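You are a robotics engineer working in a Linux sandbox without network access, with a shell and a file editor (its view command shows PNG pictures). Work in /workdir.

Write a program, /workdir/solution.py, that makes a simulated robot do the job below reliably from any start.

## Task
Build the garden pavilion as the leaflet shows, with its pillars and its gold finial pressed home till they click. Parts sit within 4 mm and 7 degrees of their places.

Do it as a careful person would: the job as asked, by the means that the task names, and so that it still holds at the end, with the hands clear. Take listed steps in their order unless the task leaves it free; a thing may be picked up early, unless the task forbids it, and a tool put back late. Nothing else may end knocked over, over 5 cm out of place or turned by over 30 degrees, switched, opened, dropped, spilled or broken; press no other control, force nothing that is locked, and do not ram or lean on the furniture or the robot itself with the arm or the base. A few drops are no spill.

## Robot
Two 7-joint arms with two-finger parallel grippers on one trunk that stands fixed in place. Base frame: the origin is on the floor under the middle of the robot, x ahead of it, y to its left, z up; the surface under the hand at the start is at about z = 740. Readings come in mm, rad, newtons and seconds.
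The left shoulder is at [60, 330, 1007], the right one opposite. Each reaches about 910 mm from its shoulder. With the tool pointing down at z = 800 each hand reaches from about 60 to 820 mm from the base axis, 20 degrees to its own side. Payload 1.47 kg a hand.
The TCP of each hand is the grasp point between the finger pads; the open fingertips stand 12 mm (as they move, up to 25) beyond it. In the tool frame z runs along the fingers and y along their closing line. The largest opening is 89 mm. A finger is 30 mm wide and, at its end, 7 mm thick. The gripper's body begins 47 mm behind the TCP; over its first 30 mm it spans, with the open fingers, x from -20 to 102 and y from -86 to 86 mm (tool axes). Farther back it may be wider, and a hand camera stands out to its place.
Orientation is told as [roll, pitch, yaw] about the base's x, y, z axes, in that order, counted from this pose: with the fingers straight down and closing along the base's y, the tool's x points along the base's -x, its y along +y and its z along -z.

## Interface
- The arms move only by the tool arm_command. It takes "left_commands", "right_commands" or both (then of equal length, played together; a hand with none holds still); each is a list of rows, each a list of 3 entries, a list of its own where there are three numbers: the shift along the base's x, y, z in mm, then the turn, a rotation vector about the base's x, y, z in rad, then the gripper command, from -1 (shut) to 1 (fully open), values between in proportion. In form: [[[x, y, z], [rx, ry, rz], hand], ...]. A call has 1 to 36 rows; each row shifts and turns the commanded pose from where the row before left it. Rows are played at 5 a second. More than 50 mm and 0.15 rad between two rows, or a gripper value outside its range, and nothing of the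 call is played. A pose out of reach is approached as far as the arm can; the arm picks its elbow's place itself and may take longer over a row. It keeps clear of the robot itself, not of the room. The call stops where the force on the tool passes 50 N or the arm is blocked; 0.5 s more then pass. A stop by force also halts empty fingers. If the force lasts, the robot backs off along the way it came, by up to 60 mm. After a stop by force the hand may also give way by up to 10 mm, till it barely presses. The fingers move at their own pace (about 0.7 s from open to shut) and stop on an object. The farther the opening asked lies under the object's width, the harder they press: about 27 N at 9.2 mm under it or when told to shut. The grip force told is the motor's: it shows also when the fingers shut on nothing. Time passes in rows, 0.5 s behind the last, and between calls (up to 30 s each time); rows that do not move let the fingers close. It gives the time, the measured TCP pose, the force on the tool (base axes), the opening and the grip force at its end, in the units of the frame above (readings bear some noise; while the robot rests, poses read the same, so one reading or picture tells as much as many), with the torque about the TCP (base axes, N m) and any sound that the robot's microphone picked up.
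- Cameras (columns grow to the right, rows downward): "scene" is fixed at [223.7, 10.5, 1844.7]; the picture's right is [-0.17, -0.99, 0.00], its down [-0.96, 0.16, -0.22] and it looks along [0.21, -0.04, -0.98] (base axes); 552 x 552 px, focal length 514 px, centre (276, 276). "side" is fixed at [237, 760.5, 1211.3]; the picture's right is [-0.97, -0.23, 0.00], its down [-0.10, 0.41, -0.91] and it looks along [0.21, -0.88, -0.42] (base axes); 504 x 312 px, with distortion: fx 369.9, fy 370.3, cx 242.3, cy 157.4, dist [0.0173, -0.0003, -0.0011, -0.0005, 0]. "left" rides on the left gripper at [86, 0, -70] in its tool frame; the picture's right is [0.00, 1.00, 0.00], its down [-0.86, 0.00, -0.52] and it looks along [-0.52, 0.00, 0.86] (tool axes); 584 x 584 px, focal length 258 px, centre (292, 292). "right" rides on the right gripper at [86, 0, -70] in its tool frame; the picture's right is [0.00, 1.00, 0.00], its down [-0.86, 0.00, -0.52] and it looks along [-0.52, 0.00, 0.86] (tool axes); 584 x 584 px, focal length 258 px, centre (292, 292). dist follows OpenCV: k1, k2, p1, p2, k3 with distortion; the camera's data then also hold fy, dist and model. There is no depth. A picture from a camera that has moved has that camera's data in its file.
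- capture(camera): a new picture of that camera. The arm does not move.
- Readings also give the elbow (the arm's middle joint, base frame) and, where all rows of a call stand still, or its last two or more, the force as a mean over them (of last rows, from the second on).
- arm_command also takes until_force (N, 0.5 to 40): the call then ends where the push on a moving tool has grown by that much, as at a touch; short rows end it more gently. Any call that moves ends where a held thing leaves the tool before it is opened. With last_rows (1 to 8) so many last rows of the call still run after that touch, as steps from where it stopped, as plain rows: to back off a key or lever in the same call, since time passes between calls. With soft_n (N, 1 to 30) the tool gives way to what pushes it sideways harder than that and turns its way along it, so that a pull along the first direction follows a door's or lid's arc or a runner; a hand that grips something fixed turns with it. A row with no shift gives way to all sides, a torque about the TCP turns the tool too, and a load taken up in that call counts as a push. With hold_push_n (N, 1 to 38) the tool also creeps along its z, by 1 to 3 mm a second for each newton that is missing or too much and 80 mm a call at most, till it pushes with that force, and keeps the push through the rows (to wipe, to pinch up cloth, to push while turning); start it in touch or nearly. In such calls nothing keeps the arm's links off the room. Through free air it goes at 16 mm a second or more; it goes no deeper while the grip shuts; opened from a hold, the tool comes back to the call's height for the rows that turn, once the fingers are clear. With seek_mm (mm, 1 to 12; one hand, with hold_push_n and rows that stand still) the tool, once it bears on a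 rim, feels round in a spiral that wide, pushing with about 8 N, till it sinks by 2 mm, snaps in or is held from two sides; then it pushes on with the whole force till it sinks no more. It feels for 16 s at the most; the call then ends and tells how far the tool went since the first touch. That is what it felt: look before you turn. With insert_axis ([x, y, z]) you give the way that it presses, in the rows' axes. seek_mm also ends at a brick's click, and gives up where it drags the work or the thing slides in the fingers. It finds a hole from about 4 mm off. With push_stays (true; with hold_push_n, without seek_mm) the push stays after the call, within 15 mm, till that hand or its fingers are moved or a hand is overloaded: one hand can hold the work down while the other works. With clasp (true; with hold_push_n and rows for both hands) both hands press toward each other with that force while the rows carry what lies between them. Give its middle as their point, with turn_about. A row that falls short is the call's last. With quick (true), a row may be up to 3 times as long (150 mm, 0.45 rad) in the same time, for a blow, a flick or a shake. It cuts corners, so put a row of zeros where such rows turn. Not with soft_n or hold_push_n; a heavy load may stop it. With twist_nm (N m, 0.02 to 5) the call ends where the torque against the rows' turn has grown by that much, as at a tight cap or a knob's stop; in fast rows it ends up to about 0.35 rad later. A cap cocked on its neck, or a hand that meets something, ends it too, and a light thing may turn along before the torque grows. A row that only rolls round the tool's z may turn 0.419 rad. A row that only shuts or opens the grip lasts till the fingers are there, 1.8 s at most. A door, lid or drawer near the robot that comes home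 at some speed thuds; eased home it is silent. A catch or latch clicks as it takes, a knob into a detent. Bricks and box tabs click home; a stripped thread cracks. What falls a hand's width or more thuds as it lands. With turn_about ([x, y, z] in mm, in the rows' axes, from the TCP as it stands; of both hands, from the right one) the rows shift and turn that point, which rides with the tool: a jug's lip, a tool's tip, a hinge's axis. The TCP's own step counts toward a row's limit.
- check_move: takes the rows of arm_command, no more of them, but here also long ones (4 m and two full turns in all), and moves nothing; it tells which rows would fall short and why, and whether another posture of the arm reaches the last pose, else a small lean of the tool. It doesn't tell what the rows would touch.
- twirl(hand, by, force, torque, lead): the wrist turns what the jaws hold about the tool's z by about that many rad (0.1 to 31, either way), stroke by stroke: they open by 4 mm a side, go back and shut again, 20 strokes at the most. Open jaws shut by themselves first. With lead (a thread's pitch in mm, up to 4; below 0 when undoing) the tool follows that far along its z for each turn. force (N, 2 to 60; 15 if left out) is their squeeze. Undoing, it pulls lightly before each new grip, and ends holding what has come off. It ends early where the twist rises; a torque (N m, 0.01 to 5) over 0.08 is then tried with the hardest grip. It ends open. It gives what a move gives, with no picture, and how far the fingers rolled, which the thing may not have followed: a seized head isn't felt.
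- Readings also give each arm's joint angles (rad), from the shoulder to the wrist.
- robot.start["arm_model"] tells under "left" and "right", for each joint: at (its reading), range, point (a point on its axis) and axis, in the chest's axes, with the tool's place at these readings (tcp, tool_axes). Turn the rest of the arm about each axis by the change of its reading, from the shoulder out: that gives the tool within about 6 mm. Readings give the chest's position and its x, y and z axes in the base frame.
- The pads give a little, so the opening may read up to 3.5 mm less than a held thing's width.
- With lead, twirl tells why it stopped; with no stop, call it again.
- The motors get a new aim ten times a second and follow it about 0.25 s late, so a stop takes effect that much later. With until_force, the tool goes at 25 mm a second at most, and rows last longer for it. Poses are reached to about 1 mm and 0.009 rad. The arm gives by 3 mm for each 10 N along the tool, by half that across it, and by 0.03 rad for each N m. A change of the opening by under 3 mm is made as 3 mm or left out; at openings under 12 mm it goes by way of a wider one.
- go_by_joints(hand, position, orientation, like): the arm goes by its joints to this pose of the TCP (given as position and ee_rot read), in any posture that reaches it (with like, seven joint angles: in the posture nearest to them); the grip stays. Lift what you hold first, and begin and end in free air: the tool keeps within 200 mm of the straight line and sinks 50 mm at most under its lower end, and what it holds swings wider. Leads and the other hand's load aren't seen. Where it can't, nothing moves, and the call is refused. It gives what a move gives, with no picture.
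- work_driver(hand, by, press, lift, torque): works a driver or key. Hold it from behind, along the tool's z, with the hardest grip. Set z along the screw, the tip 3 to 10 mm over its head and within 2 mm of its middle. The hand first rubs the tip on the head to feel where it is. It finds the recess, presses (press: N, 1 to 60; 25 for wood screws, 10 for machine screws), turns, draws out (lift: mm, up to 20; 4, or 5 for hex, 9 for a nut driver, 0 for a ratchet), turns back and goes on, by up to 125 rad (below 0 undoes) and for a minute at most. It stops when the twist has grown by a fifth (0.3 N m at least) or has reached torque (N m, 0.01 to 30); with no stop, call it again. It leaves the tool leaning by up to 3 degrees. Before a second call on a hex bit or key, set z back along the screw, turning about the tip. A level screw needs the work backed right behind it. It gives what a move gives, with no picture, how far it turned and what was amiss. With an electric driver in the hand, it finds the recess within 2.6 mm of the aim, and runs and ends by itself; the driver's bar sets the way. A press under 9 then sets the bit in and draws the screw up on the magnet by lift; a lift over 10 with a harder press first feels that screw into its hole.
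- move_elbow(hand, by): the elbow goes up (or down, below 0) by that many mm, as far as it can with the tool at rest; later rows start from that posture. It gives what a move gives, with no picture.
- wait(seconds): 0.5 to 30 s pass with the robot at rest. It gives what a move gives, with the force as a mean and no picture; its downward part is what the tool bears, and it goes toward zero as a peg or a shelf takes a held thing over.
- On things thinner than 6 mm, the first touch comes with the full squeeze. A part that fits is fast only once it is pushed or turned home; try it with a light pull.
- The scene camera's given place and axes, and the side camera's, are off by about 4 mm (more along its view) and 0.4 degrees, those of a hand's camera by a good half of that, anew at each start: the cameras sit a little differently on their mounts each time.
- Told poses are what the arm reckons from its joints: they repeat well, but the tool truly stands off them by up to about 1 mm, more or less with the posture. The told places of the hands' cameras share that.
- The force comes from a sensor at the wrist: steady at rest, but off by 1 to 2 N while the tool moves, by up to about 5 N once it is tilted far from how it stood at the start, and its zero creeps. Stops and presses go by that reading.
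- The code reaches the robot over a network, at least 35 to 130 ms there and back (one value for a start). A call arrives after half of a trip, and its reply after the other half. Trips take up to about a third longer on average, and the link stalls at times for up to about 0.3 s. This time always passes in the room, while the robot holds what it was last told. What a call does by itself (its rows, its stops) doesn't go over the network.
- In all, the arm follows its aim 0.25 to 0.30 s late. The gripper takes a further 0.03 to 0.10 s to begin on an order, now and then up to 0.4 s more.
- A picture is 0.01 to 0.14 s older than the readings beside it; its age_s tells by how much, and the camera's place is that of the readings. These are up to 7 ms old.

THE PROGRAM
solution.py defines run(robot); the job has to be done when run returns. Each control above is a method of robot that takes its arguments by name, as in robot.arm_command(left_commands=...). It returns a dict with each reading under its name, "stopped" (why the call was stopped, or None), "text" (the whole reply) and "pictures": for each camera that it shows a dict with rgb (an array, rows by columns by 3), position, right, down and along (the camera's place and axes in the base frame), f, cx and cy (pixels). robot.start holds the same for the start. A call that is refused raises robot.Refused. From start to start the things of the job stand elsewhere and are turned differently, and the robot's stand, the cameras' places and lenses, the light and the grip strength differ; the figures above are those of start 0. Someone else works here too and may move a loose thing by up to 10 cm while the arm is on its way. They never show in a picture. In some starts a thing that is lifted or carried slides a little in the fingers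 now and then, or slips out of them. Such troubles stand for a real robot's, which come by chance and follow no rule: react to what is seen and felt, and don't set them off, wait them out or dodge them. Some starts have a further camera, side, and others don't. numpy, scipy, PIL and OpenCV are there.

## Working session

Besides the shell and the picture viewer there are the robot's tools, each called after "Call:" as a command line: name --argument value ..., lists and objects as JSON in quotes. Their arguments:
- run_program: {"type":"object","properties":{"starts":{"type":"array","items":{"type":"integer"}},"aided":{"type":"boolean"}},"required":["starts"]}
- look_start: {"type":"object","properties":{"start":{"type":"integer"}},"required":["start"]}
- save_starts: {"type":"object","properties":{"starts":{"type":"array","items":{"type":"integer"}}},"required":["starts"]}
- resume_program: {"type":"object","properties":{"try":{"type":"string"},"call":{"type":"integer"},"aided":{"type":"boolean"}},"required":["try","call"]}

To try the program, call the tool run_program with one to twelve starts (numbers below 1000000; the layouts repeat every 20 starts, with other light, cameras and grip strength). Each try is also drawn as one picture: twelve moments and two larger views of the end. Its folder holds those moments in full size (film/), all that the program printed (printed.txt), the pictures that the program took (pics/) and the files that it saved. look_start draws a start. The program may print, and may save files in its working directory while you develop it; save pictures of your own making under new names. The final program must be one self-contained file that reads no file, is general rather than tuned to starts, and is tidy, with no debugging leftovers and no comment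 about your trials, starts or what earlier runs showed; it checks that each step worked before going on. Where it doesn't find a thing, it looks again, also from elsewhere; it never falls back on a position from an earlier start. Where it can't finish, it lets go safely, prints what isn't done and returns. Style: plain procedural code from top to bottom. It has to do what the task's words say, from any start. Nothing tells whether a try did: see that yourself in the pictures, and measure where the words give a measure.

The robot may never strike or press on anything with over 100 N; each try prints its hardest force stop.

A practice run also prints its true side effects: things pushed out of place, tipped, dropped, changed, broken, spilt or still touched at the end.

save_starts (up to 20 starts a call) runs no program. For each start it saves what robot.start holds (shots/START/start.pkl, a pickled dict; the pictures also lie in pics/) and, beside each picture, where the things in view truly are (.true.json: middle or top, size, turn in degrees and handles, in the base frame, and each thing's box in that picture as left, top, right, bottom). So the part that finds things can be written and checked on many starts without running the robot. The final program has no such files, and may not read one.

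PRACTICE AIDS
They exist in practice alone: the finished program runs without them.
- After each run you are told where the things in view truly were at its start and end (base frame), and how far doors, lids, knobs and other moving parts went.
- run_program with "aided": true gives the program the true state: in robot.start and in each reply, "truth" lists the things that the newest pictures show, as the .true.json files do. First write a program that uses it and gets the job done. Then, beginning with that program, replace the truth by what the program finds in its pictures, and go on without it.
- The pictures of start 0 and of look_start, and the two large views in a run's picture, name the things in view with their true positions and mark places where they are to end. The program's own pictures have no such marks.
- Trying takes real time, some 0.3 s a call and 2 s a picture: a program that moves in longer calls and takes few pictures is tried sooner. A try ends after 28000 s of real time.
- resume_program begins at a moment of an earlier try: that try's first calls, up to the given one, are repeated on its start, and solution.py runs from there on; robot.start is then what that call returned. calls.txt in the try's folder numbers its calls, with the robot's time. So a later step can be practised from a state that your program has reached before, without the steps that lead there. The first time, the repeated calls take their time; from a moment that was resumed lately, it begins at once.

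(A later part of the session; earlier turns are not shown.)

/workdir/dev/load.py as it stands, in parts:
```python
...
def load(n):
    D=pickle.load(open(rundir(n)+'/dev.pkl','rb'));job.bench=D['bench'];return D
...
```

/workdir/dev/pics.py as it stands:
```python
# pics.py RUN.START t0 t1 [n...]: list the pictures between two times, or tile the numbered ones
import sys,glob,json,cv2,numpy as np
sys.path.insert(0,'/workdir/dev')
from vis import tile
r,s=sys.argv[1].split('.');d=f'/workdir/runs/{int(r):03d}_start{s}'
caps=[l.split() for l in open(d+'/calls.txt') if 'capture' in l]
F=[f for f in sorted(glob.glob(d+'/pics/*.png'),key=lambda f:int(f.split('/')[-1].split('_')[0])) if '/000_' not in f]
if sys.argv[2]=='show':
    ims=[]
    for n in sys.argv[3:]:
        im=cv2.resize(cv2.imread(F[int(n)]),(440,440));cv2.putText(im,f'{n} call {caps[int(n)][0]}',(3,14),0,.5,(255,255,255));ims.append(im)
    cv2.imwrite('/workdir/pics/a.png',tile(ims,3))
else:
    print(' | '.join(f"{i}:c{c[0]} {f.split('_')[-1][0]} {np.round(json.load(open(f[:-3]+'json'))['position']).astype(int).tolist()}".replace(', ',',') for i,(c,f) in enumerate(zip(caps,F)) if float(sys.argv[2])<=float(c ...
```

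Call:
run_program --starts '[67,68,69,70,71,72,73,74,75,76,77,78]'

```text
start 67: the program ran to its end; ended at 1133 s after 729 calls; force stops 0; side effects: none; picture: runs/027_start67/film.png
truly, at the start (base frame, mm): stone terrace middle [490.0, -63.0, 755.0], turned 82.0 degrees; tiny round table middle [388.0, 98.0, 760.0], turned -90.0 degrees; gold capital middle [402.0, 412.0, 746.0], turned 162.0 degrees; gold capital middle [388.0, 256.0, 752.0], turned -90.0 degrees; gold capital middle [388.0, 204.0, 752.0], turned -90.0 degrees; gold capital middle [388.0, 152.0, 752.0], turned -90.0 degrees; lattice railing middle [506.0, 318.0, 763.0], turned 0.0 degrees; lattice railing middle [506.0, 280.0, 763.0], turned 0.0 degrees; lattice railing middle [506.0, 242.0, 763.0], turned 0.0 degrees; blue beam middle [506.0, 204.0, 751.0], turned 0.0 degrees; blue beam middle [506.0, 128.0, 751.0], turned 0.0 degrees; green beam middle [506.0, 166.0, 751.0], turned 0.0 degrees; green beam middle [506.0, 90.0, 751.0], turned 0.0 degrees; large roof middle [614.0, -422.0, 778.0], turned 91.0 degrees; window storey middle [421.0, -447.0, 761.0], turned -172.0 degrees; small roof middle [429.0, -277.0, 776.0], turned -89.0 degrees
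truly, at the end (base frame, mm): stone terrace middle [490.0, -63.0, 755.0], turned 82.0 degrees; tiny round table middle [478.0, -61.0, 778.0], turned -91.0 degrees; gold capital middle [520.0, -118.0, 855.0], turned 118.0 degrees; gold capital middle [435.0, -5.0, 855.0], turned -107.0 degrees; gold capital middle [421.0, -104.0, 855.0], turned -106.0 degrees; gold capital middle [535.0, -19.0, 855.0], turned -94.0 degrees; lattice railing middle [428.0, -55.0, 781.0], turned -98.0 degrees; lattice railing middle [471.0, -111.0, 781.0], turned -8.0 degrees; lattice railing middle [485.0, -12.0, 781.0], turned -8.0 degrees; blue beam middle [485.0, -11.0, 866.0], turned -8.0 degrees; blue beam middle [471.0, -110.0, 866.0], turned -8.0 degrees; green beam middle [528.0, -68.0, 877.0], turned -98.0 degrees; green beam middle [429.0, -54.0, 877.0], turned -98.0 degrees; large roof middle [478.0, -61.0, 896.0], turned 82.0 degrees; window storey middle [478.0, -60.0, 928.0], turned 172.0 degrees; small roof middle [477.0, -60.0, 964.0], turned -98.0 degrees
The pavilion is built.

start 68: the program ran to its end; ended at 1230 s after 778 calls; force stops 0; side effects: none; picture: runs/027_start68/film.png
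truly, at the start (base frame, mm): stone terrace middle [444.0, -23.0, 755.0], turned 105.0 degrees; tiny round table middle [340.0, 144.0, 760.0], turned -86.0 degrees; gold capital middle [345.0, 359.0, 752.0], turned -11.0 degrees; gold capital middle [329.0, 301.0, 752.0], turned -86.0 degrees; gold capital middle [333.0, 249.0, 752.0], turned -86.0 degrees; gold capital middle [336.0, 198.0, 752.0], turned -86.0 degrees; lattice railing middle [442.0, 371.0, 763.0], turned 4.0 degrees; lattice railing middle [445.0, 333.0, 763.0], turned 4.0 degrees; lattice railing middle [448.0, 295.0, 763.0], turned 4.0 degrees; blue beam middle [450.0, 257.0, 751.0], turned 4.0 degrees; blue beam middle [456.0, 181.0, 751.0], turned 4.0 degrees; green beam middle [453.0, 219.0, 751.0], turned 4.0 degrees; green beam middle [459.0, 144.0, 751.0], turned 4.0 degrees; large roof middle [517.0, -357.0, 778.0], turned -87.0 degrees; window storey middle [345.0, -370.0, 761.0], turned -15.0 degrees; small roof middle [368.0, -246.0, 776.0], turned -87.0 degrees
truly, at the end (base frame, mm): stone terrace middle [444.0, -23.0, 755.0], turned 105.0 degrees; tiny round table middle [432.0, -26.0, 778.0], turned -116.0 degrees; gold capital middle [468.0, 35.0, 855.0], turned -67.0 degrees; gold capital middle [372.0, 9.0, 855.0], turned -111.0 degrees; gold capital middle [494.0, -62.0, 855.0], turned -111.0 degrees; gold capital middle [397.0, -88.0, 855.0], turned -143.0 degrees; lattice railing middle [445.0, -75.0, 781.0], turned 15.0 degrees; lattice railing middle [420.0, 22.0, 781.0], turned 15.0 degrees; lattice railing middle [384.0, -39.0, 781.0], turned -75.0 degrees; blue beam middle [445.0, -75.0, 866.0], turned 15.0 degrees; blue beam middle [419.0, 22.0, 866.0], turned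 15.0 degrees; green beam middle [481.0, -13.0, 877.0], turned -75.0 degrees; green beam middle [384.0, -39.0, 877.0], turned -75.0 degrees; large roof middle [431.0, -26.0, 896.0], turned -75.0 degrees; window storey middle [431.0, -25.0, 928.0], turned 15.0 degrees; small roof middle [430.0, -25.0, 964.0], turned -75.0 degrees
Setback: the table is no longer where it was
The pavilion is built.

start 69: the program ran to its end; ended at 1161 s after 743 calls; force stops 0; side effects: none; picture: runs/027_start69/film.png
truly, at the start (base frame, mm): stone terrace middle [469.0, -74.0, 755.0], turned -88.0 degrees; tiny round table middle [297.0, 100.0, 760.0], turned -90.0 degrees; gold capital middle [337.0, 452.0, 746.0], turned -149.0 degrees; gold capital middle [297.0, 258.0, 752.0], turned -90.0 degrees; gold capital middle [297.0, 206.0, 752.0], turned -90.0 degrees; gold capital middle [297.0, 154.0, 752.0], turned -90.0 degrees; lattice railing middle [415.0, 319.0, 763.0], turned 0.0 degrees; lattice railing middle [415.0, 281.0, 763.0], turned 0.0 degrees; lattice railing middle [415.0, 243.0, 763.0], turned 0.0 degrees; blue beam middle [415.0, 205.0, 751.0], turned 0.0 degrees; blue beam middle [415.0, 129.0, 751.0], turned 0.0 degrees; green beam middle [415.0, 167.0, 751.0], turned 0.0 degrees; green beam middle [415.0, 91.0, 751.0], turned 0.0 degrees; large roof middle [520.0, -412.0, 778.0], turned -92.0 degrees; window storey middle [317.0, -432.0, 761.0], turned 135.0 degrees; small roof middle [331.0, -278.0, 776.0], turned -90.0 degrees
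truly, at the end (base frame, mm): stone terrace middle [470.0, -75.0, 755.0], turned -88.0 degrees; tiny round table middle [482.0, -74.0, 778.0], turned -94.0 degrees; gold capital middle [531.0, -23.0, 855.0], turned 155.0 degrees; gold capital middle [533.0, -122.0, 855.0], turned -158.0 degrees; gold capital middle [431.0, -26.0, 855.0], turned -128.0 degrees; gold capital middle [434.0, -126.0, 855.0], turned -127.0 degrees; lattice railing middle [484.0, -124.0, 781.0], turned 2.0 degrees; lattice railing middle [532.0, -73.0, 781.0], turned -88.0 degrees; lattice railing middle [480.0, -24.0, 781.0], turned 2.0 degrees; blue beam middle [483.0, -125.0, 866.0], turned 2.0 degrees; blue beam middle [481.0, -24.0, 866.0], turned 2.0 degrees; green beam middle [532.0, -73.0, 877.0], turned -88.0 degrees; green beam middle [432.0, -76.0, 877.0], turned -88.0 degrees; large roof middle [483.0, -75.0, 896.0], turned -88.0 degrees; window storey middle [483.0, -75.0, 928.0], turned -178.0 degrees; small roof middle [482.0, -75.0, 964.0], turned -88.0 degrees
The pavilion is built.

start 70: the program ran to its end; ended at 822 s after 592 calls; force stops 0; side effects: none; picture: runs/027_start70/film.png
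truly, at the start (base frame, mm): stone terrace middle [369.0, -116.0, 755.0], turned -176.0 degrees; tiny round table middle [291.0, 43.0, 760.0], turned -89.0 degrees; gold capital middle [295.0, 270.0, 752.0], turned -104.0 degrees; gold capital middle [290.0, 201.0, 752.0], turned -89.0 degrees; gold capital middle [290.0, 149.0, 752.0], turned -89.0 degrees; gold capital middle [291.0, 97.0, 752.0], turned -89.0 degrees; lattice railing middle [407.0, 263.0, 763.0], turned 1.0 degrees; lattice railing middle [408.0, 225.0, 763.0], turned 1.0 degrees; lattice railing middle [408.0, 187.0, 763.0], turned 1.0 degrees; blue beam middle [408.0, 149.0, 751.0], turned 1.0 degrees; blue beam middle [409.0, 73.0, 751.0], turned 1.0 degrees; green beam middle [409.0, 111.0, 751.0], turned 1.0 degrees; green beam middle [409.0, 35.0, 751.0], turned 1.0 degrees; large roof middle [462.0, -460.0, 778.0], turned -88.0 degrees; window storey middle [310.0, -488.0, 761.0], turned -88.0 degrees; small roof middle [316.0, -345.0, 776.0], turned -88.0 degrees
truly, at the end (base frame, mm): stone terrace middle [369.0, -116.0, 755.0], turned -176.0 degrees; tiny round table middle [291.0, 43.0, 760.0], turned -89.0 degrees; gold capital middle [295.0, 270.0, 752.0], turned -104.0 degrees; gold capital middle [290.0, 201.0, 752.0], turned -89.0 degrees; gold capital middle [290.0, 149.0, 752.0], turned -89.0 degrees; gold capital middle [291.0, 97.0, 752.0], turned -89.0 degrees; lattice railing middle [407.0, 263.0, 763.0], turned 1.0 degrees; lattice railing middle [408.0, 225.0, 763.0], turned 1.0 degrees; lattice railing middle [408.0, 187.0, 763.0], turned 1.0 degrees; blue beam middle [408.0, 149.0, 751.0], turned 1.0 degrees; blue beam middle [409.0, 73.0, 751.0], turned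 1.0 degrees; green beam middle [409.0, 111.0, 751.0], turned 1.0 degrees; green beam middle [409.0, 35.0, 751.0], turned 1.0 degrees; large roof middle [462.0, -460.0, 778.0], turned -88.0 degrees; window storey middle [310.0, -488.0, 761.0], turned -88.0 degrees; small roof middle [316.0, -345.0, 776.0], turned -88.0 degrees
Setback: the terrace is not to be seen
Setback: the terrace is not to be seen
Setback: the terrace is not to be seen
Setback: the terrace is not to be seen
Setback: the terrace is not to be seen
Setback: the terrace is not to be seen
Setback: the terrace is not to be seen
Setback: the terrace is not to be seen
Setback: the terrace is not to be seen
Setback: the terrace is not to be seen
Setback: the terrace is not to be seen
Setback: the terrace is not to be seen
Setback: the terrace is not to be seen
Setback: the terrace is not to be seen
Setback: the terrace is not to be seen
Setback: the terrace is not to be seen
Setback: the terrace is not to be seen
Setback: the terrace is not to be seen
Setback: the terrace is not to be seen
Setback: the terrace is not to be seen
Setback: the terrace is not to be seen
Not done: 1 x table not built in; 4 x pillar not built in; 3 x railing not built in; 4 x capital not built in; 2 x blue beam not built in; 2 x green beam not built in; 1 x large roof not built in; 1 x window storey not built in; 1 x small roof not built in; 1 x finial not built in

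start 71: the program ran to its end; ended at 1309 s after 812 calls; force stops 0; side effects: none; picture: runs/027_start71/film.png
truly, at the start (base frame, mm): stone terrace middle [474.0, -36.0, 755.0], turned 178.0 degrees; tiny round table middle [376.0, 156.0, 760.0], turned -91.0 degrees; gold capital middle [380.0, 366.0, 752.0], turned -91.0 degrees; gold capital middle [379.0, 314.0, 752.0], turned -91.0 degrees; gold capital middle [378.0, 262.0, 752.0], turned -91.0 degrees; gold capital middle [377.0, 210.0, 752.0], turned -91.0 degrees; lattice railing middle [498.0, 373.0, 763.0], turned -1.0 degrees; lattice railing middle [498.0, 335.0, 763.0], turned -1.0 degrees; lattice railing middle [497.0, 297.0, 763.0], turned -1.0 degrees; blue beam middle [496.0, 259.0, 751.0], turned -1.0 degrees; blue beam middle [495.0, 183.0, 751.0], turned -1.0 degrees; green beam middle [495.0, 221.0, 751.0], turned -1.0 degrees; green beam middle [494.0, 145.0, 751.0], turned -1.0 degrees; large roof middle [566.0, -357.0, 778.0], turned -86.0 degrees; window storey middle [406.0, -414.0, 761.0], turned -71.0 degrees; small roof middle [416.0, -247.0, 776.0], turned -86.0 degrees
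truly, at the end (base frame, mm): stone terrace middle [474.0, -36.0, 755.0], turned 178.0 degrees; tiny round table middle [474.0, -48.0, 778.0], turned -114.0 degrees; gold capital middle [423.0, -97.0, 855.0], turned -153.0 degrees; gold capital middle [523.0, -100.0, 855.0], turned -120.0 degrees; gold capital middle [426.0, 3.0, 855.0], turned -108.0 degrees; gold capital middle [526.0, 0.0, 855.0], turned -90.0 degrees; lattice railing middle [424.0, -47.0, 781.0], turned -92.0 degrees; lattice railing middle [473.0, -98.0, 781.0], turned 179.0 degrees; lattice railing middle [524.0, -51.0, 781.0], turned -92.0 degrees; blue beam middle [525.0, -50.0, 866.0], turned -92.0 degrees; blue beam middle [424.0, -47.0, 866.0], turned -91.0 degrees; green beam middle [473.0, -99.0, 877.0], turned -2.0 degrees; green beam middle [476.0, 1.0, 877.0], turned -2.0 degrees; large roof middle [475.0, -49.0, 896.0], turned -92.0 degrees; window storey middle [475.0, -49.0, 928.0], turned -92.0 degrees; small roof middle [475.0, -49.0, 964.0], turned -92.0 degrees
Setback: the railing slipped out of the fingers
Setback: the railing does not sit in its place
The pavilion is built.

start 72: the program ran to its end; ended at 1172 s after 765 calls; force stops 0; side effects: none; picture: runs/027_start72/film.png
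truly, at the start (base frame, mm): stone terrace middle [345.0, -91.0, 755.0], turned -93.0 degrees; tiny round table middle [297.0, 50.0, 760.0], turned -90.0 degrees; gold capital middle [311.0, 356.0, 746.0], turned 104.0 degrees; gold capital middle [297.0, 208.0, 752.0], turned -90.0 degrees; gold capital middle [297.0, 156.0, 752.0], turned -90.0 degrees; gold capital middle [297.0, 104.0, 752.0], turned -90.0 degrees; lattice railing middle [415.0, 269.0, 763.0], turned 0.0 degrees; lattice railing middle [415.0, 231.0, 763.0], turned 0.0 degrees; lattice railing middle [415.0, 193.0, 763.0], turned 0.0 degrees; blue beam middle [415.0, 155.0, 751.0], turned 0.0 degrees; blue beam middle [415.0, 79.0, 751.0], turned 0.0 degrees; green beam middle [415.0, 117.0, 751.0], turned 0.0 degrees; green beam middle [415.0, 41.0, 751.0], turned 0.0 degrees; large roof middle [460.0, -439.0, 778.0], turned -86.0 degrees; window storey middle [319.0, -464.0, 761.0], turned 167.0 degrees; small roof middle [310.0, -330.0, 776.0], turned -86.0 degrees
truly, at the end (base frame, mm): stone terrace middle [345.0, -91.0, 755.0], turned -93.0 degrees; tiny round table middle [357.0, -92.0, 778.0], turned -92.0 degrees; gold capital middle [304.0, -139.0, 855.0], turned 43.0 degrees; gold capital middle [404.0, -145.0, 855.0], turned -132.0 degrees; gold capital middle [311.0, -39.0, 855.0], turned -122.0 degrees; gold capital middle [410.0, -45.0, 855.0], turned -118.0 degrees; lattice railing middle [354.0, -142.0, 781.0], turned -3.0 degrees; lattice railing middle [360.0, -42.0, 781.0], turned -4.0 degrees; lattice railing middle [407.0, -94.0, 781.0], turned -93.0 degrees; blue beam middle [355.0, -142.0, 866.0], turned -3.0 degrees; blue beam middle [361.0, -42.0, 866.0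], turned -3.0 degrees; green beam middle [408.0, -94.0, 877.0], turned -93.0 degrees; green beam middle [308.0, -89.0, 877.0], turned -93.0 degrees; large roof middle [358.0, -91.0, 896.0], turned -93.0 degrees; window storey middle [358.0, -91.0, 928.0], turned 177.0 degrees; small roof middle [358.0, -91.0, 964.0], turned -93.0 degrees
The pavilion is built.

start 73: the program ran to its end; ended at 1237 s after 793 calls; force stops 0; side effects: none; picture: runs/027_start73/film.png
truly, at the start (base frame, mm): stone terrace middle [403.0, -162.0, 755.0], turned -71.0 degrees; tiny round table middle [294.0, 0.0, 760.0], turned -91.0 degrees; gold capital middle [394.0, 307.0, 746.0], turned 132.0 degrees; gold capital middle [295.0, 158.0, 752.0], turned -91.0 degrees; gold capital middle [294.0, 106.0, 752.0], turned -91.0 degrees; gold capital middle [294.0, 54.0, 752.0], turned -91.0 degrees; lattice railing middle [414.0, 218.0, 763.0], turned -1.0 degrees; lattice railing middle [413.0, 180.0, 763.0], turned -1.0 degrees; lattice railing middle [413.0, 142.0, 763.0], turned -1.0 degrees; blue beam middle [412.0, 104.0, 751.0], turned -1.0 degrees; blue beam middle [412.0, 28.0, 751.0], turned -1.0 degrees; green beam middle [412.0, 66.0, 751.0], turned -1.0 degrees; green beam middle [411.0, -10.0, 751.0], turned -1.0 degrees; large roof middle [471.0, -501.0, 778.0], turned -84.0 degrees; window storey middle [322.0, -539.0, 761.0], turned -84.0 degrees; small roof middle [317.0, -397.0, 776.0], turned -84.0 degrees
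truly, at the end (base frame, mm): stone terrace middle [403.0, -162.0, 755.0], turned -71.0 degrees; tiny round table middle [414.0, -158.0, 778.0], turned -95.0 degrees; gold capital middle [384.0, -222.0, 855.0], turned 61.0 degrees; gold capital middle [445.0, -94.0, 855.0], turned -137.0 degrees; gold capital middle [478.0, -190.0, 855.0], turned -139.0 degrees; lattice railing middle [462.0, -142.0, 781.0], turned -71.0 degrees; lattice railing middle [398.0, -111.0, 781.0], turned 19.0 degrees; lattice railing middle [431.0, -205.0, 781.0], turned 19.0 degrees; blue beam middle [398.0, -111.0, 866.0], turned 19.0 degrees; blue beam middle [430.0, -205.0, 866.0], turned 19.0 degrees; green beam middle [367.0, -174.0, 877.0], turned -71.0 degrees; green beam middle [462.0, -142.0, 877.0], turned 109.0 degrees; large roof middle [415.0, -158.0, 896.0], turned -71.0 degrees; window storey middle [414.0, -158.0, 928.0], turned -71.0 degrees; small roof middle [414.0, -159.0, 964.0], turned -71.0 degrees; red pillar middle [383.0, -222.0, 817.0], turned -121.0 degrees
Setback: the green beam is no longer where it was
The pavilion is built.

start 74: the program ran to its end; ended at 1188 s after 759 calls; force stops 0; side effects: none; picture: runs/027_start74/film.png
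truly, at the start (base frame, mm): stone terrace middle [526.0, 37.0, 755.0], turned -80.0 degrees; tiny round table middle [341.0, 208.0, 760.0], turned -92.0 degrees; gold capital middle [384.0, 416.0, 752.0], turned -116.0 degrees; gold capital middle [348.0, 365.0, 752.0], turned -92.0 degrees; gold capital middle [346.0, 314.0, 752.0], turned -92.0 degrees; gold capital middle [344.0, 262.0, 752.0], turned -92.0 degrees; lattice railing middle [468.0, 422.0, 763.0], turned -2.0 degrees; lattice railing middle [467.0, 384.0, 763.0], turned -2.0 degrees; lattice railing middle [465.0, 346.0, 763.0], turned -2.0 degrees; blue beam middle [464.0, 308.0, 751.0], turned -2.0 degrees; blue beam middle [461.0, 232.0, 751.0], turned -2.0 degrees; green beam middle [462.0, 270.0, 751.0], turned -2.0 degrees; green beam middle [459.0, 194.0, 751.0], turned -2.0 degrees; large roof middle [510.0, -297.0, 778.0], turned -91.0 degrees; window storey middle [370.0, -291.0, 761.0], turned 7.0 degrees; small roof middle [370.0, -174.0, 776.0], turned -91.0 degrees
truly, at the end (base frame, mm): stone terrace middle [526.0, 37.0, 755.0], turned -80.0 degrees; tiny round table middle [538.0, 39.0, 778.0], turned -95.0 degrees; gold capital middle [498.0, -19.0, 855.0], turned -178.0 degrees; gold capital middle [596.0, -1.0, 855.0], turned -119.0 degrees; gold capital middle [578.0, 98.0, 855.0], turned -112.0 degrees; gold capital middle [480.0, 79.0, 855.0], turned -97.0 degrees; lattice railing middle [528.0, 89.0, 781.0], turned 10.0 degrees; lattice railing middle [547.0, -10.0, 781.0], turned 11.0 degrees; lattice railing middle [587.0, 48.0, 781.0], turned -80.0 degrees; blue beam middle [547.0, -10.0, 866.0], turned 10.0 degrees; blue beam middle [529.0, 89.0, 866.0],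 turned 10.0 degrees; green beam middle [587.0, 49.0, 877.0], turned -80.0 degrees; green beam middle [488.0, 30.0, 877.0], turned -79.0 degrees; large roof middle [538.0, 40.0, 896.0], turned -79.0 degrees; window storey middle [538.0, 40.0, 928.0], turned 11.0 degrees; small roof middle [538.0, 39.0, 964.0], turned -79.0 degrees
The pavilion is built.

start 75: the program ran to its end; ended at 1339 s after 836 calls; force stops 0; side effects: none; picture: runs/027_start75/film.png
truly, at the start (base frame, mm): stone terrace middle [563.0, -78.0, 755.0], turned -70.0 degrees; tiny round table middle [397.0, 100.0, 760.0], turned -90.0 degrees; gold capital middle [545.0, 387.0, 746.0], turned -118.0 degrees; gold capital middle [397.0, 258.0, 752.0], turned -90.0 degrees; gold capital middle [397.0, 206.0, 752.0], turned -90.0 degrees; gold capital middle [397.0, 154.0, 752.0], turned -90.0 degrees; lattice railing middle [515.0, 319.0, 763.0], turned 0.0 degrees; lattice railing middle [515.0, 281.0, 763.0], turned 0.0 degrees; lattice railing middle [515.0, 243.0, 763.0], turned 0.0 degrees; blue beam middle [515.0, 205.0, 751.0], turned 0.0 degrees; blue beam middle [515.0, 129.0, 751.0], turned 0.0 degrees; green beam middle [515.0, 167.0, 751.0], turned 0.0 degrees; green beam middle [515.0, 91.0, 751.0], turned 0.0 degrees; large roof middle [575.0, -416.0, 778.0], turned -94.0 degrees; window storey middle [393.0, -454.0, 761.0], turned -103.0 degrees; small roof middle [441.0, -286.0, 776.0], turned -94.0 degrees
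truly, at the end (base frame, mm): stone terrace middle [563.0, -78.0, 755.0], turned -70.0 degrees; tiny round table middle [575.0, -74.0, 778.0], turned -92.0 degrees; gold capital middle [639.0, -104.0, 855.0], turned -154.0 degrees; gold capital middle [604.0, -10.0, 855.0], turned -137.0 degrees; gold capital middle [545.0, -138.0, 855.0], turned -136.0 degrees; gold capital middle [510.0, -44.0, 855.0], turned -122.0 degrees; lattice railing middle [591.0, -121.0, 781.0], turned 20.0 degrees; lattice railing middle [622.0, -58.0, 781.0], turned -70.0 degrees; lattice railing middle [558.0, -27.0, 781.0], turned 20.0 degrees; blue beam middle [558.0, -27.0, 866.0], turned 20.0 degrees; blue beam middle [592.0, -121.0, 866.0], turned 20.0 degrees; green beam middle [527.0, -91.0, 877.0], turned -70.0 degrees; green beam middle [621.0, -57.0, 877.0], turned 110.0 degrees; large roof middle [574.0, -75.0, 896.0], turned -70.0 degrees; window storey middle [575.0, -75.0, 928.0], turned -70.0 degrees; small roof middle [575.0, -76.0, 964.0], turned -70.0 degrees
Setback: the blue beam is no longer where it was
Setback: the fingers met something on their way to the blue beam
Setback: the fingers met something on their way to the blue beam
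The pavilion is built.

start 76: the program ran to its end; ended at 1197 s after 757 calls; force stops 0; side effects: none; picture: runs/027_start76/film.png
truly, at the start (base frame, mm): stone terrace middle [469.0, -117.0, 755.0], turned -78.0 degrees; tiny round table middle [335.0, 49.0, 760.0], turned -89.0 degrees; gold capital middle [369.0, 376.0, 746.0], turned -16.0 degrees; gold capital middle [333.0, 207.0, 752.0], turned -89.0 degrees; gold capital middle [333.0, 155.0, 752.0], turned -89.0 degrees; gold capital middle [334.0, 103.0, 752.0], turned -89.0 degrees; lattice railing middle [450.0, 269.0, 763.0], turned 1.0 degrees; lattice railing middle [450.0, 231.0, 763.0], turned 1.0 degrees; lattice railing middle [451.0, 193.0, 763.0], turned 1.0 degrees; blue beam middle [451.0, 155.0, 751.0], turned 1.0 degrees; blue beam middle [452.0, 79.0, 751.0], turned 1.0 degrees; green beam middle [452.0, 117.0, 751.0], turned 1.0 degrees; green beam middle [453.0, 41.0, 751.0], turned 1.0 degrees; large roof middle [561.0, -451.0, 778.0], turned -5.0 degrees; window storey middle [372.0, -479.0, 761.0], turned -90.0 degrees; small roof middle [383.0, -337.0, 776.0], turned -90.0 degrees
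truly, at the end (base frame, mm): stone terrace middle [469.0, -117.0, 755.0], turned -78.0 degrees; tiny round table middle [480.0, -115.0, 778.0], turned -94.0 degrees; gold capital middle [442.0, -174.0, 855.0], turned -70.0 degrees; gold capital middle [421.0, -76.0, 855.0], turned -144.0 degrees; gold capital middle [540.0, -153.0, 855.0], turned -156.0 degrees; gold capital middle [519.0, -55.0, 855.0], turned -139.0 degrees; lattice railing middle [529.0, -104.0, 781.0], turned -78.0 degrees; lattice railing middle [469.0, -66.0, 781.0], turned 12.0 degrees; lattice railing middle [491.0, -163.0, 781.0], turned 12.0 degrees; blue beam middle [470.0, -66.0, 866.0], turned 12.0 degrees; blue beam middle [491.0, -163.0, 866.0], turned 12.0 degrees; green beam middle [432.0, -125.0, 877.0], turned 102.0 degrees; green beam middle [530.0, -104.0, 877.0], turned 102.0 degrees; large roof middle [482.0, -114.0, 896.0], turned 12.0 degrees; window storey middle [482.0, -114.0, 928.0], turned -78.0 degrees; small roof middle [482.0, -115.0, 964.0], turned -78.0 degrees
The pavilion is built.

start 77: the program ran to its end; ended at 1123 s after 693 calls; force stops 0; side effects: none; picture: runs/027_start77/film.png
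truly, at the start (base frame, mm): stone terrace middle [437.0, -26.0, 755.0], turned 166.0 degrees; tiny round table middle [347.0, 150.0, 760.0], turned -90.0 degrees; gold capital middle [495.0, 485.0, 746.0], turned -80.0 degrees; gold capital middle [347.0, 308.0, 752.0], turned -90.0 degrees; gold capital middle [347.0, 256.0, 752.0], turned -90.0 degrees; gold capital middle [347.0, 204.0, 752.0], turned -90.0 degrees; lattice railing middle [465.0, 369.0, 763.0], turned 0.0 degrees; lattice railing middle [465.0, 331.0, 763.0], turned 0.0 degrees; lattice railing middle [465.0, 293.0, 763.0], turned 0.0 degrees; blue beam middle [465.0, 255.0, 751.0], turned 0.0 degrees; blue beam middle [465.0, 179.0, 751.0], turned 0.0 degrees; green beam middle [465.0, 217.0, 751.0], turned 0.0 degrees; green beam middle [465.0, 141.0, 751.0], turned 0.0 degrees; large roof middle [523.0, -348.0, 778.0], turned -90.0 degrees; window storey middle [368.0, -395.0, 761.0], turned 22.0 degrees; small roof middle [381.0, -228.0, 776.0], turned -90.0 degrees
truly, at the end (base frame, mm): stone terrace middle [437.0, -27.0, 755.0], turned 166.0 degrees; tiny round table middle [434.0, -39.0, 778.0], turned -98.0 degrees; gold capital middle [398.0, 22.0, 855.0], turned -155.0 degrees; gold capital middle [495.0, -3.0, 855.0], turned -105.0 degrees; gold capital middle [374.0, -74.0, 855.0], turned -118.0 degrees; gold capital middle [471.0, -99.0, 855.0], turned -123.0 degrees; lattice railing middle [423.0, -87.0, 781.0], turned -14.0 degrees; lattice railing middle [483.0, -50.0, 781.0], turned -104.0 degrees; lattice railing middle [386.0, -26.0, 781.0], turned -104.0 degrees; blue beam middle [483.0, -51.0, 866.0], turned -104.0 degrees; blue beam middle [386.0, -26.0, 866.0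], turned -104.0 degrees; green beam middle [422.0, -87.0, 877.0], turned -14.0 degrees; green beam middle [447.0, 10.0, 877.0], turned -14.0 degrees; large roof middle [435.0, -38.0, 896.0], turned -14.0 degrees; window storey middle [435.0, -38.0, 928.0], turned 76.0 degrees; small roof middle [435.0, -38.0, 964.0], turned -14.0 degrees
The pavilion is built.

start 78: the program ran to its end; ended at 1290 s after 772 calls; force stops 0; side effects: none; picture: runs/027_start78/film.png
truly, at the start (base frame, mm): stone terrace middle [508.0, -170.0, 755.0], turned -102.0 degrees; tiny round table middle [380.0, -1.0, 760.0], turned -90.0 degrees; gold capital middle [381.0, 228.0, 752.0], turned 119.0 degrees; gold capital middle [380.0, 157.0, 752.0], turned -90.0 degrees; gold capital middle [380.0, 105.0, 752.0], turned -90.0 degrees; gold capital middle [380.0, 53.0, 752.0], turned -90.0 degrees; lattice railing middle [499.0, 217.0, 763.0], turned 0.0 degrees; lattice railing middle [498.0, 179.0, 763.0], turned 0.0 degrees; lattice railing middle [498.0, 141.0, 763.0], turned 0.0 degrees; blue beam middle [498.0, 103.0, 751.0], turned 0.0 degrees; blue beam middle [498.0, 27.0, 751.0], turned 0.0 degrees; green beam middle [498.0, 65.0, 751.0], turned 0.0 degrees; green beam middle [498.0, -11.0, 751.0], turned 0.0 degrees; large roof middle [628.0, -506.0, 778.0], turned 86.0 degrees; window storey middle [459.0, -529.0, 761.0], turned -28.0 degrees; small roof middle [449.0, -370.0, 776.0], turned -91.0 degrees
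truly, at the end (base frame, mm): stone terrace middle [508.0, -170.0, 755.0], turned -102.0 degrees; tiny round table middle [520.0, -172.0, 778.0], turned -115.0 degrees; gold capital middle [460.0, -211.0, 855.0], turned 87.0 degrees; gold capital middle [481.0, -113.0, 855.0], turned -129.0 degrees; gold capital middle [559.0, -231.0, 855.0], turned -159.0 degrees; gold capital middle [579.0, -134.0, 855.0], turned -118.0 degrees; lattice railing middle [510.0, -221.0, 781.0], turned -12.0 degrees; lattice railing middle [530.0, -123.0, 781.0], turned -12.0 degrees; lattice railing middle [568.0, -183.0, 781.0], turned 78.0 degrees; blue beam middle [530.0, -123.0, 866.0], turned -12.0 degrees; blue beam middle [510.0, -221.0, 866.0], turned -12.0 degrees; green beam middle [471.0, -162.0, 877.0], turned 78.0 degrees; green beam middle [569.0, -182.0, 877.0], turned 78.0 degrees; large roof middle [521.0, -172.0, 896.0], turned 78.0 degrees; window storey middle [521.0, -172.0, 928.0], turned -12.0 degrees; small roof middle [521.0, -172.0, 964.0], turned -102.0 degrees
Setback: the blue beam is no longer where it was
The pavilion is built.
```

```bash
cd /workdir && cp solution.py good_final_027.py && cp -r src src_v27 && python3 dev/pics.py 27.70 show 0 1 2 3 4 9; cat $(ls runs/027_start70/pics/*right.json | sed -n 2p)
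```

```text
{"position": [336.7, -14.4, 1119.5], "right": [0.2982, 0.9544, 0.0004], "down": [0.8171, -0.2556, 0.5166], "along": [0.4932, -0.1538, -0.8562], "f": 258.2, "cx": 292.0, "cy": 292.0, "age_s": 0.095}
```

View /workdir/pics/a.png

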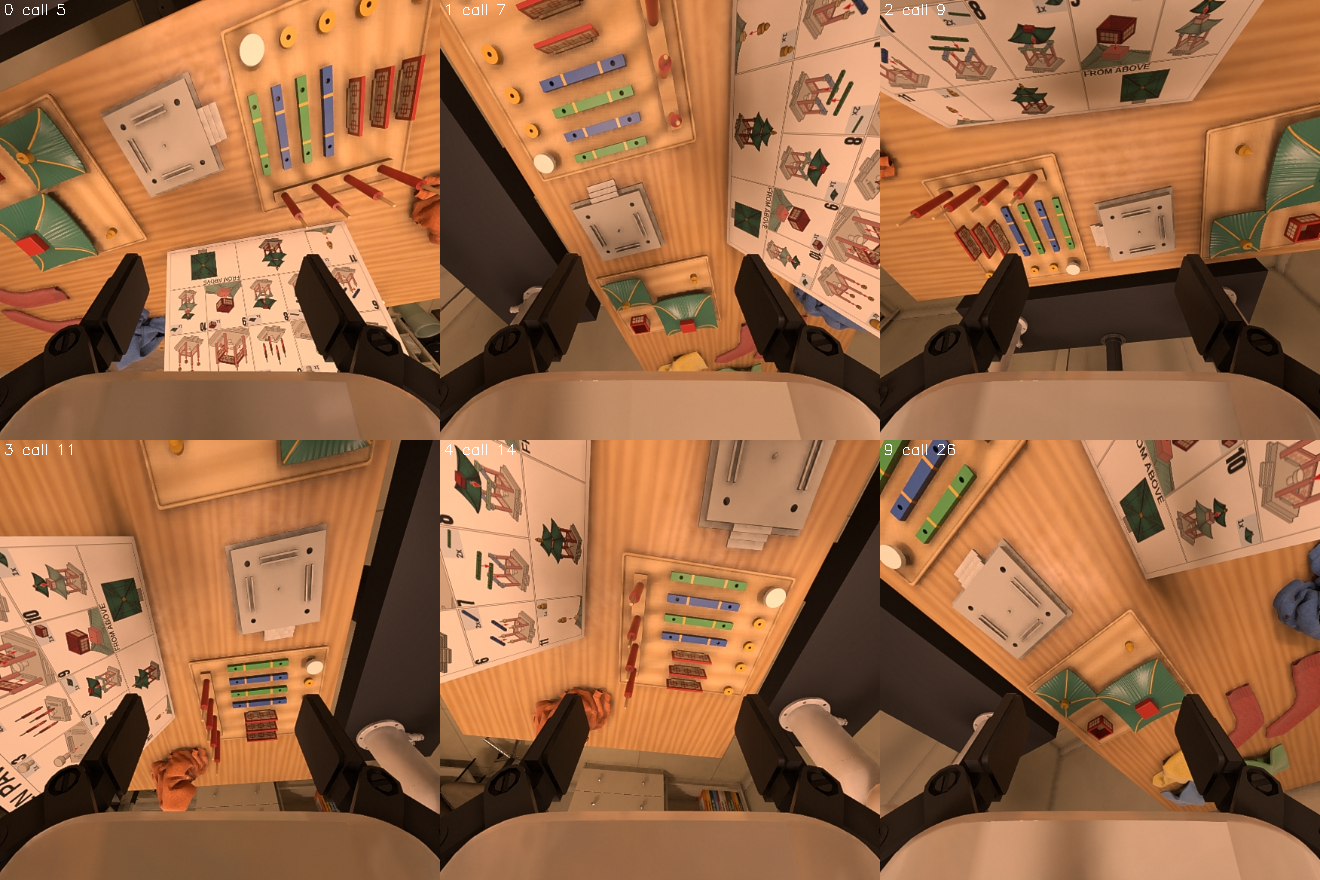

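Call:
save_starts --starts '[1000,1001,1002,1003,1004,1005,1006,1007,1008,1009,1010,1011,1012,1013,1014,1015,1016,1017,1018,1019]'

```text
shots/1000: start.pkl, pics/000_scene.true.json, pics/000_right.true.json, pics/000_left.true.json, pics/000_side.true.json
shots/1001: start.pkl, pics/000_scene.true.json, pics/000_right.true.json, pics/000_left.true.json, pics/000_side.true.json
shots/1002: start.pkl, pics/000_scene.true.json, pics/000_right.true.json, pics/000_left.true.json, pics/000_side.true.json
shots/1003: start.pkl, pics/000_scene.true.json, pics/000_right.true.json, pics/000_left.true.json, pics/000_side.true.json
shots/1004: start.pkl, pics/000_scene.true.json, pics/000_right.true.json, pics/000_left.true.json, pics/000_side.true.json
shots/1005: start.pkl, pics/000_scene.true.json, pics/000_right.true.json, pics/000_left.true.json, pics/000_side.true.json
shots/1006: start.pkl, pics/000_scene.true.json, pics/000_right.true.json, pics/000_left.true.json, pics/000_side.true.json
shots/1007: start.pkl, pics/000_scene.true.json, pics/000_right.true.json, pics/000_left.true.json, pics/000_side.true.json
shots/1008: start.pkl, pics/000_scene.true.json, pics/000_right.true.json, pics/000_left.true.json, pics/000_side.true.json
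shots/1009: start.pkl, pics/000_scene.true.json, pics/000_right.true.json, pics/000_left.true.json, pics/000_side.true.json
shots/1010: start.pkl, pics/000_scene.true.json, pics/000_right.true.json, pics/000_left.true.json, pics/000_side.true.json
shots/1011: start.pkl, pics/000_scene.true.json, pics/000_right.true.json, pics/000_left.true.json, pics/000_side.true.json
shots/1012: start.pkl, pics/000_scene.true.json, pics/000_right.true.json, pics/000_left.true.json, pics/000_side.true.json
shots/1013: start.pkl, pics/000_scene.true.json, pics/000_right.true.json, pics/000_left.true.json, pics/000_side.true.json
shots/1014: start.pkl, pics/000_scene.true.json, pics/000_right.true.json, pics/000_left.true.json, pics/000_side.true.json
shots/1015: start.pkl, pics/000_scene.true.json, pics/000_right.true.json, pics/000_left.true.json, pics/000_side.true.json
shots/1016: start.pkl, pics/000_scene.true.json, pics/000_right.true.json, pics/000_left.true.json, pics/000_side.true.json
shots/1017: start.pkl, pics/000_scene.true.json, pics/000_right.true.json, pics/000_left.true.json, pics/000_side.true.json
shots/1018: start.pkl, pics/000_scene.true.json, pics/000_right.true.json, pics/000_left.true.json, pics/000_side.true.json
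shots/1019: start.pkl, pics/000_scene.true.json, pics/000_right.true.json, pics/000_left.true.json, pics/000_side.true.json
```

```bash
cd /workdir; ls shots | wc -l; ls shots/1000 shots/1000/pics; head -c 500 shots/1000/pics/000_right.true.json
```

```text
40
shots/1000:
pics
start.pkl

shots/1000/pics:
000_left.json
000_left.png
000_left.true.json
000_right.json
000_right.png
000_right.true.json
000_scene.json
000_scene.png
000_scene.true.json
000_side.json
000_side.png
000_side.true.json
{"time_s": 0.0, "things": [{"name": "stone terrace", "centre": [526.0, -183.0, 755.0], "size": [164.0, 188.0, 31.0], "yaw": -90.0, "tilt": 0, "foot_top_z": [740.0, 771.0], "box": [261, 222, 367, 325]}, {"name": "tiny round table", "centre": [386.0, 6.0, 760.0], "size": [34.0, 34.0, 28.0], "yaw": -91.0, "tilt": 0, "foot_top_z": [746.0, 774.0], "box": [443, 179, 474, 207]}, {"name": "gold capital", "centre": [461.0, 303.0, 746.0], "size": [21.0, 21.0, 12.0], "yaw": -139.0, "tilt": 0, "foot_top_z":
```

```bash
cd /workdir && cat > dev/t_light.py <<'EOF'
import glob,json,cv2,numpy as np,pickle,sys
np.set_printoptions(suppress=True,precision=2,linewidth=160)
T={}
for k in range(20):
    T[k]=[t for t in json.load(open(f'shots/{1000+k}/pics/000_scene.true.json'))['things'] if 'terrace' in t['name']]
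    if not T[k]: T[k]=[t for c in('right','left','side') for t in json.load(open(f'shots/{1000+k}/pics/000_{c}.true.json'))['things'] if 'terrace' in t['name']]
D={int(d.split('start')[1]):d for d in sorted(glob.glob('runs/0*_start*')) if 'resum' not in d and glob.glob(d+'/pics/000_right.png')}
D.update({int(d.split('/')[1]):d for d in glob.glob('shots/*') if int(d.split('/')[1]) not in D})
ch=lambda c:np.array([np.log((c[0]+4)/(c[1]+4)),np.log((c[1]+4)/(c[2]+4)),np.log(c[1]+4)])
R=[]
for s,d in sorted(D.items()):
  for cam in ('right','left'):
    im=cv2.imread(f'{d}/pics/000_{cam}.png')[:,:,::-1];j=json.load(open(f'{d}/pics/000_{cam}.json'))
    P=np.array([[T[s%20][0]['centre'][0]+x,T[s%20][0]['centre'][1]+y,764] for x in range(-30,31,6) for y in range(-30,31,6)])-j['position']
    L=P@np.array([j['right'],j['down'],j['along']]).T;u=(L[:,:2]/L[:,2:]*j['f']+292).astype(int)
    u=u[(u.min(1)>3)&(u[:,0]<580)&((u[:,1]<330)|((u[:,1]<470)&(abs(u[:,0]-292)<85)))]
    g=np.median(im[u[:,1],u[:,0]],0) if len(u)>60 else np.full(3,np.nan)
    palm=np.median(im[520:570,150:430].reshape(-1,3),0)
    px=im[:480].reshape(-1,3).astype(float)+4;rg=np.log(px[:,0]/px[:,1]);gb=np.log(px[:,1]/px[:,2])
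    m=px[:,0]>np.percentile(px[:,0],60);w=np.median(px[m],0)-4
    R.append((s,cam=='left',*ch(g),*ch(palm),*ch(w)))
R=np.array(R);pickle.dump(R,open('/tmp/light.pkl','wb'))
print(len(D),'starts',np.isfinite(R[:,2]).sum(),'default',ch([156,150,132]))
for n,X in (('terrace',R[:,2:5]),('palm',R[:,5:8]),('terrace-palm',R[:,2:5]-R[:,5:8]),('terrace-wood',R[:,2:5]-R[:,8:11])):
    print(n);print(np.nanpercentile(X,[0,3,25,50,75,97,100],0).T)
for col in (5,6,7):
    o=np.argsort(R[:,col]);print(col,[(int(R[i,0]),'rl'[int(R[i,1])],round(float(R[i,col]),2)) for i in [*o[:5],*o[-7:]]])
EOF
python3 dev/t_light.py
```

```text
85 starts 156 default [0.04 0.12 5.04]
terrace
[[-0.05 -0.01  0.03  0.04  0.06  0.09  0.28]
 [ 0.06  0.09  0.11  0.13  0.15  0.19  0.26]
 [ 4.6   4.81  4.98  5.03  5.12  5.25  5.46]]
palm
[[-0.02  0.    0.05  0.07  0.09  0.12  0.33]
 [ 0.08  0.11  0.14  0.16  0.18  0.24  0.31]
 [ 4.28  4.37  4.51  4.57  4.65  4.82  4.88]]
terrace-palm
[[-0.07 -0.05 -0.03 -0.02 -0.02 -0.    0.01]
 [-0.14 -0.07 -0.04 -0.02 -0.01  0.02  0.03]
 [ 0.1   0.26  0.4   0.45  0.52  0.62  0.72]]
terrace-wood
[[-0.18 -0.17 -0.16 -0.15 -0.14 -0.1  -0.06]
 [-0.3  -0.29 -0.27 -0.26 -0.25 -0.23 -0.09]
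 [-0.16 -0.13  0.03  0.08  0.12  0.21  0.25]]
5 [(72, 'l', -0.02), (40, 'l', -0.02), (1006, 'l', -0.02), (5, 'r', 0.0), (51, 'l', 0.0), (1004, 'r', 0.12), (61, 'r', 0.12), (27, 'r', 0.12), (9, 'r', 0.12), (41, 'l', 0.14), (4, 'r', 0.17), (70, 'r', 0.33)]
6 [(1006, 'l', 0.08), (13, 'l', 0.09), (48, 'l', 0.09), (15, 'l', 0.1), (77, 'l', 0.1), (1014, 'l', 0.23), (14, 'l', 0.24), (43, 'l', 0.24), (40, 'r', 0.24), (66, 'l', 0.26), (1003, 'l', 0.27), (70, 'r', 0.31)]
7 [(6, 'r', 4.28), (38, 'r', 4.28), (2, 'l', 4.3), (62, 'r', 4.36), (54, 'l', 4.37), (72, 'l', 4.8), (35, 'l', 4.82), (1018, 'l', 4.83), (5, 'l', 4.84), (76, 'l', 4.84), (23, 'l', 4.85), (22, 'l', 4.88)]
```

Call:
save_starts --starts '[1020,1021,1022,1023,1024,1025,1026,1027,1028,1029,1030,1031,1032,1033,1034,1035,1036,1037,1038,1039]'

```text
shots/1020: start.pkl, pics/000_scene.true.json, pics/000_right.true.json, pics/000_left.true.json, pics/000_side.true.json
shots/1021: start.pkl, pics/000_scene.true.json, pics/000_right.true.json, pics/000_left.true.json, pics/000_side.true.json
shots/1022: start.pkl, pics/000_scene.true.json, pics/000_right.true.json, pics/000_left.true.json, pics/000_side.true.json
shots/1023: start.pkl, pics/000_scene.true.json, pics/000_right.true.json, pics/000_left.true.json, pics/000_side.true.json
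shots/1024: start.pkl, pics/000_scene.true.json, pics/000_right.true.json, pics/000_left.true.json, pics/000_side.true.json
shots/1025: start.pkl, pics/000_scene.true.json, pics/000_right.true.json, pics/000_left.true.json, pics/000_side.true.json
shots/1026: start.pkl, pics/000_scene.true.json, pics/000_right.true.json, pics/000_left.true.json, pics/000_side.true.json
shots/1027: start.pkl, pics/000_scene.true.json, pics/000_right.true.json, pics/000_left.true.json, pics/000_side.true.json
shots/1028: start.pkl, pics/000_scene.true.json, pics/000_right.true.json, pics/000_left.true.json, pics/000_side.true.json
shots/1029: start.pkl, pics/000_scene.true.json, pics/000_right.true.json, pics/000_left.true.json, pics/000_side.true.json
shots/1030: start.pkl, pics/000_scene.true.json, pics/000_right.true.json, pics/000_left.true.json, pics/000_side.true.json
shots/1031: start.pkl, pics/000_scene.true.json, pics/000_right.true.json, pics/000_left.true.json, pics/000_side.true.json
shots/1032: start.pkl, pics/000_scene.true.json, pics/000_right.true.json, pics/000_left.true.json, pics/000_side.true.json
shots/1033: start.pkl, pics/000_scene.true.json, pics/000_right.true.json, pics/000_left.true.json, pics/000_side.true.json
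shots/1034: start.pkl, pics/000_scene.true.json, pics/000_right.true.json, pics/000_left.true.json, pics/000_side.true.json
shots/1035: start.pkl, pics/000_scene.true.json, pics/000_right.true.json, pics/000_left.true.json, pics/000_side.true.json
shots/1036: start.pkl, pics/000_scene.true.json, pics/000_right.true.json, pics/000_left.true.json, pics/000_side.true.json
shots/1037: start.pkl, pics/000_scene.true.json, pics/000_right.true.json, pics/000_left.true.json, pics/000_side.true.json
shots/1038: start.pkl, pics/000_scene.true.json, pics/000_right.true.json, pics/000_left.true.json, pics/000_side.true.json
shots/1039: start.pkl, pics/000_scene.true.json, pics/000_right.true.json, pics/000_left.true.json, pics/000_side.true.json
```

Call:
save_starts --starts '[1040,1041,1042,1043,1044,1045,1046,1047,1048,1049,1050,1051,1052,1053,1054,1055,1056,1057,1058,1059]'

```text
shots/1040: start.pkl, pics/000_scene.true.json, pics/000_right.true.json, pics/000_left.true.json, pics/000_side.true.json
shots/1041: start.pkl, pics/000_scene.true.json, pics/000_right.true.json, pics/000_left.true.json, pics/000_side.true.json
shots/1042: start.pkl, pics/000_scene.true.json, pics/000_right.true.json, pics/000_left.true.json, pics/000_side.true.json
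shots/1043: start.pkl, pics/000_scene.true.json, pics/000_right.true.json, pics/000_left.true.json, pics/000_side.true.json
shots/1044: start.pkl, pics/000_scene.true.json, pics/000_right.true.json, pics/000_left.true.json, pics/000_side.true.json
shots/1045: start.pkl, pics/000_scene.true.json, pics/000_right.true.json, pics/000_left.true.json, pics/000_side.true.json
shots/1046: start.pkl, pics/000_scene.true.json, pics/000_right.true.json, pics/000_left.true.json, pics/000_side.true.json
shots/1047: start.pkl, pics/000_scene.true.json, pics/000_right.true.json, pics/000_left.true.json, pics/000_side.true.json
shots/1048: start.pkl, pics/000_scene.true.json, pics/000_right.true.json, pics/000_left.true.json, pics/000_side.true.json
shots/1049: start.pkl, pics/000_scene.true.json, pics/000_right.true.json, pics/000_left.true.json, pics/000_side.true.json
shots/1050: start.pkl, pics/000_scene.true.json, pics/000_right.true.json, pics/000_left.true.json, pics/000_side.true.json
shots/1051: start.pkl, pics/000_scene.true.json, pics/000_right.true.json, pics/000_left.true.json, pics/000_side.true.json
shots/1052: start.pkl, pics/000_scene.true.json, pics/000_right.true.json, pics/000_left.true.json, pics/000_side.true.json
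shots/1053: start.pkl, pics/000_scene.true.json, pics/000_right.true.json, pics/000_left.true.json, pics/000_side.true.json
shots/1054: start.pkl, pics/000_scene.true.json, pics/000_right.true.json, pics/000_left.true.json, pics/000_side.true.json
shots/1055: start.pkl, pics/000_scene.true.json, pics/000_right.true.json, pics/000_left.true.json, pics/000_side.true.json
shots/1056: start.pkl, pics/000_scene.true.json, pics/000_right.true.json, pics/000_left.true.json, pics/000_side.true.json
shots/1057: start.pkl, pics/000_scene.true.json, pics/000_right.true.json, pics/000_left.true.json, pics/000_side.true.json
shots/1058: start.pkl, pics/000_scene.true.json, pics/000_right.true.json, pics/000_left.true.json, pics/000_side.true.json
shots/1059: start.pkl, pics/000_scene.true.json, pics/000_right.true.json, pics/000_left.true.json, pics/000_side.true.json
```

Call:
save_starts --starts '[1060,1061,1062,1063,1064,1065,1066,1067,1068,1069,1070,1071,1072,1073,1074,1075,1076,1077,1078,1079]'

```text
shots/1060: start.pkl, pics/000_scene.true.json, pics/000_right.true.json, pics/000_left.true.json, pics/000_side.true.json
shots/1061: start.pkl, pics/000_scene.true.json, pics/000_right.true.json, pics/000_left.true.json, pics/000_side.true.json
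shots/1062: start.pkl, pics/000_scene.true.json, pics/000_right.true.json, pics/000_left.true.json, pics/000_side.true.json
shots/1063: start.pkl, pics/000_scene.true.json, pics/000_right.true.json, pics/000_left.true.json, pics/000_side.true.json
shots/1064: start.pkl, pics/000_scene.true.json, pics/000_right.true.json, pics/000_left.true.json, pics/000_side.true.json
shots/1065: start.pkl, pics/000_scene.true.json, pics/000_right.true.json, pics/000_left.true.json, pics/000_side.true.json
shots/1066: start.pkl, pics/000_scene.true.json, pics/000_right.true.json, pics/000_left.true.json, pics/000_side.true.json
shots/1067: start.pkl, pics/000_scene.true.json, pics/000_right.true.json, pics/000_left.true.json, pics/000_side.true.json
shots/1068: start.pkl, pics/000_scene.true.json, pics/000_right.true.json, pics/000_left.true.json, pics/000_side.true.json
shots/1069: start.pkl, pics/000_scene.true.json, pics/000_right.true.json, pics/000_left.true.json, pics/000_side.true.json
shots/1070: start.pkl, pics/000_scene.true.json, pics/000_right.true.json, pics/000_left.true.json, pics/000_side.true.json
shots/1071: start.pkl, pics/000_scene.true.json, pics/000_right.true.json, pics/000_left.true.json, pics/000_side.true.json
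shots/1072: start.pkl, pics/000_scene.true.json, pics/000_right.true.json, pics/000_left.true.json, pics/000_side.true.json
shots/1073: start.pkl, pics/000_scene.true.json, pics/000_right.true.json, pics/000_left.true.json, pics/000_side.true.json
shots/1074: start.pkl, pics/000_scene.true.json, pics/000_right.true.json, pics/000_left.true.json, pics/000_side.true.json
shots/1075: start.pkl, pics/000_scene.true.json, pics/000_right.true.json, pics/000_left.true.json, pics/000_side.true.json
shots/1076: start.pkl, pics/000_scene.true.json, pics/000_right.true.json, pics/000_left.true.json, pics/000_side.true.json
shots/1077: start.pkl, pics/000_scene.true.json, pics/000_right.true.json, pics/000_left.true.json, pics/000_side.true.json
shots/1078: start.pkl, pics/000_scene.true.json, pics/000_right.true.json, pics/000_left.true.json, pics/000_side.true.json
shots/1079: start.pkl, pics/000_scene.true.json, pics/000_right.true.json, pics/000_left.true.json, pics/000_side.true.json
```

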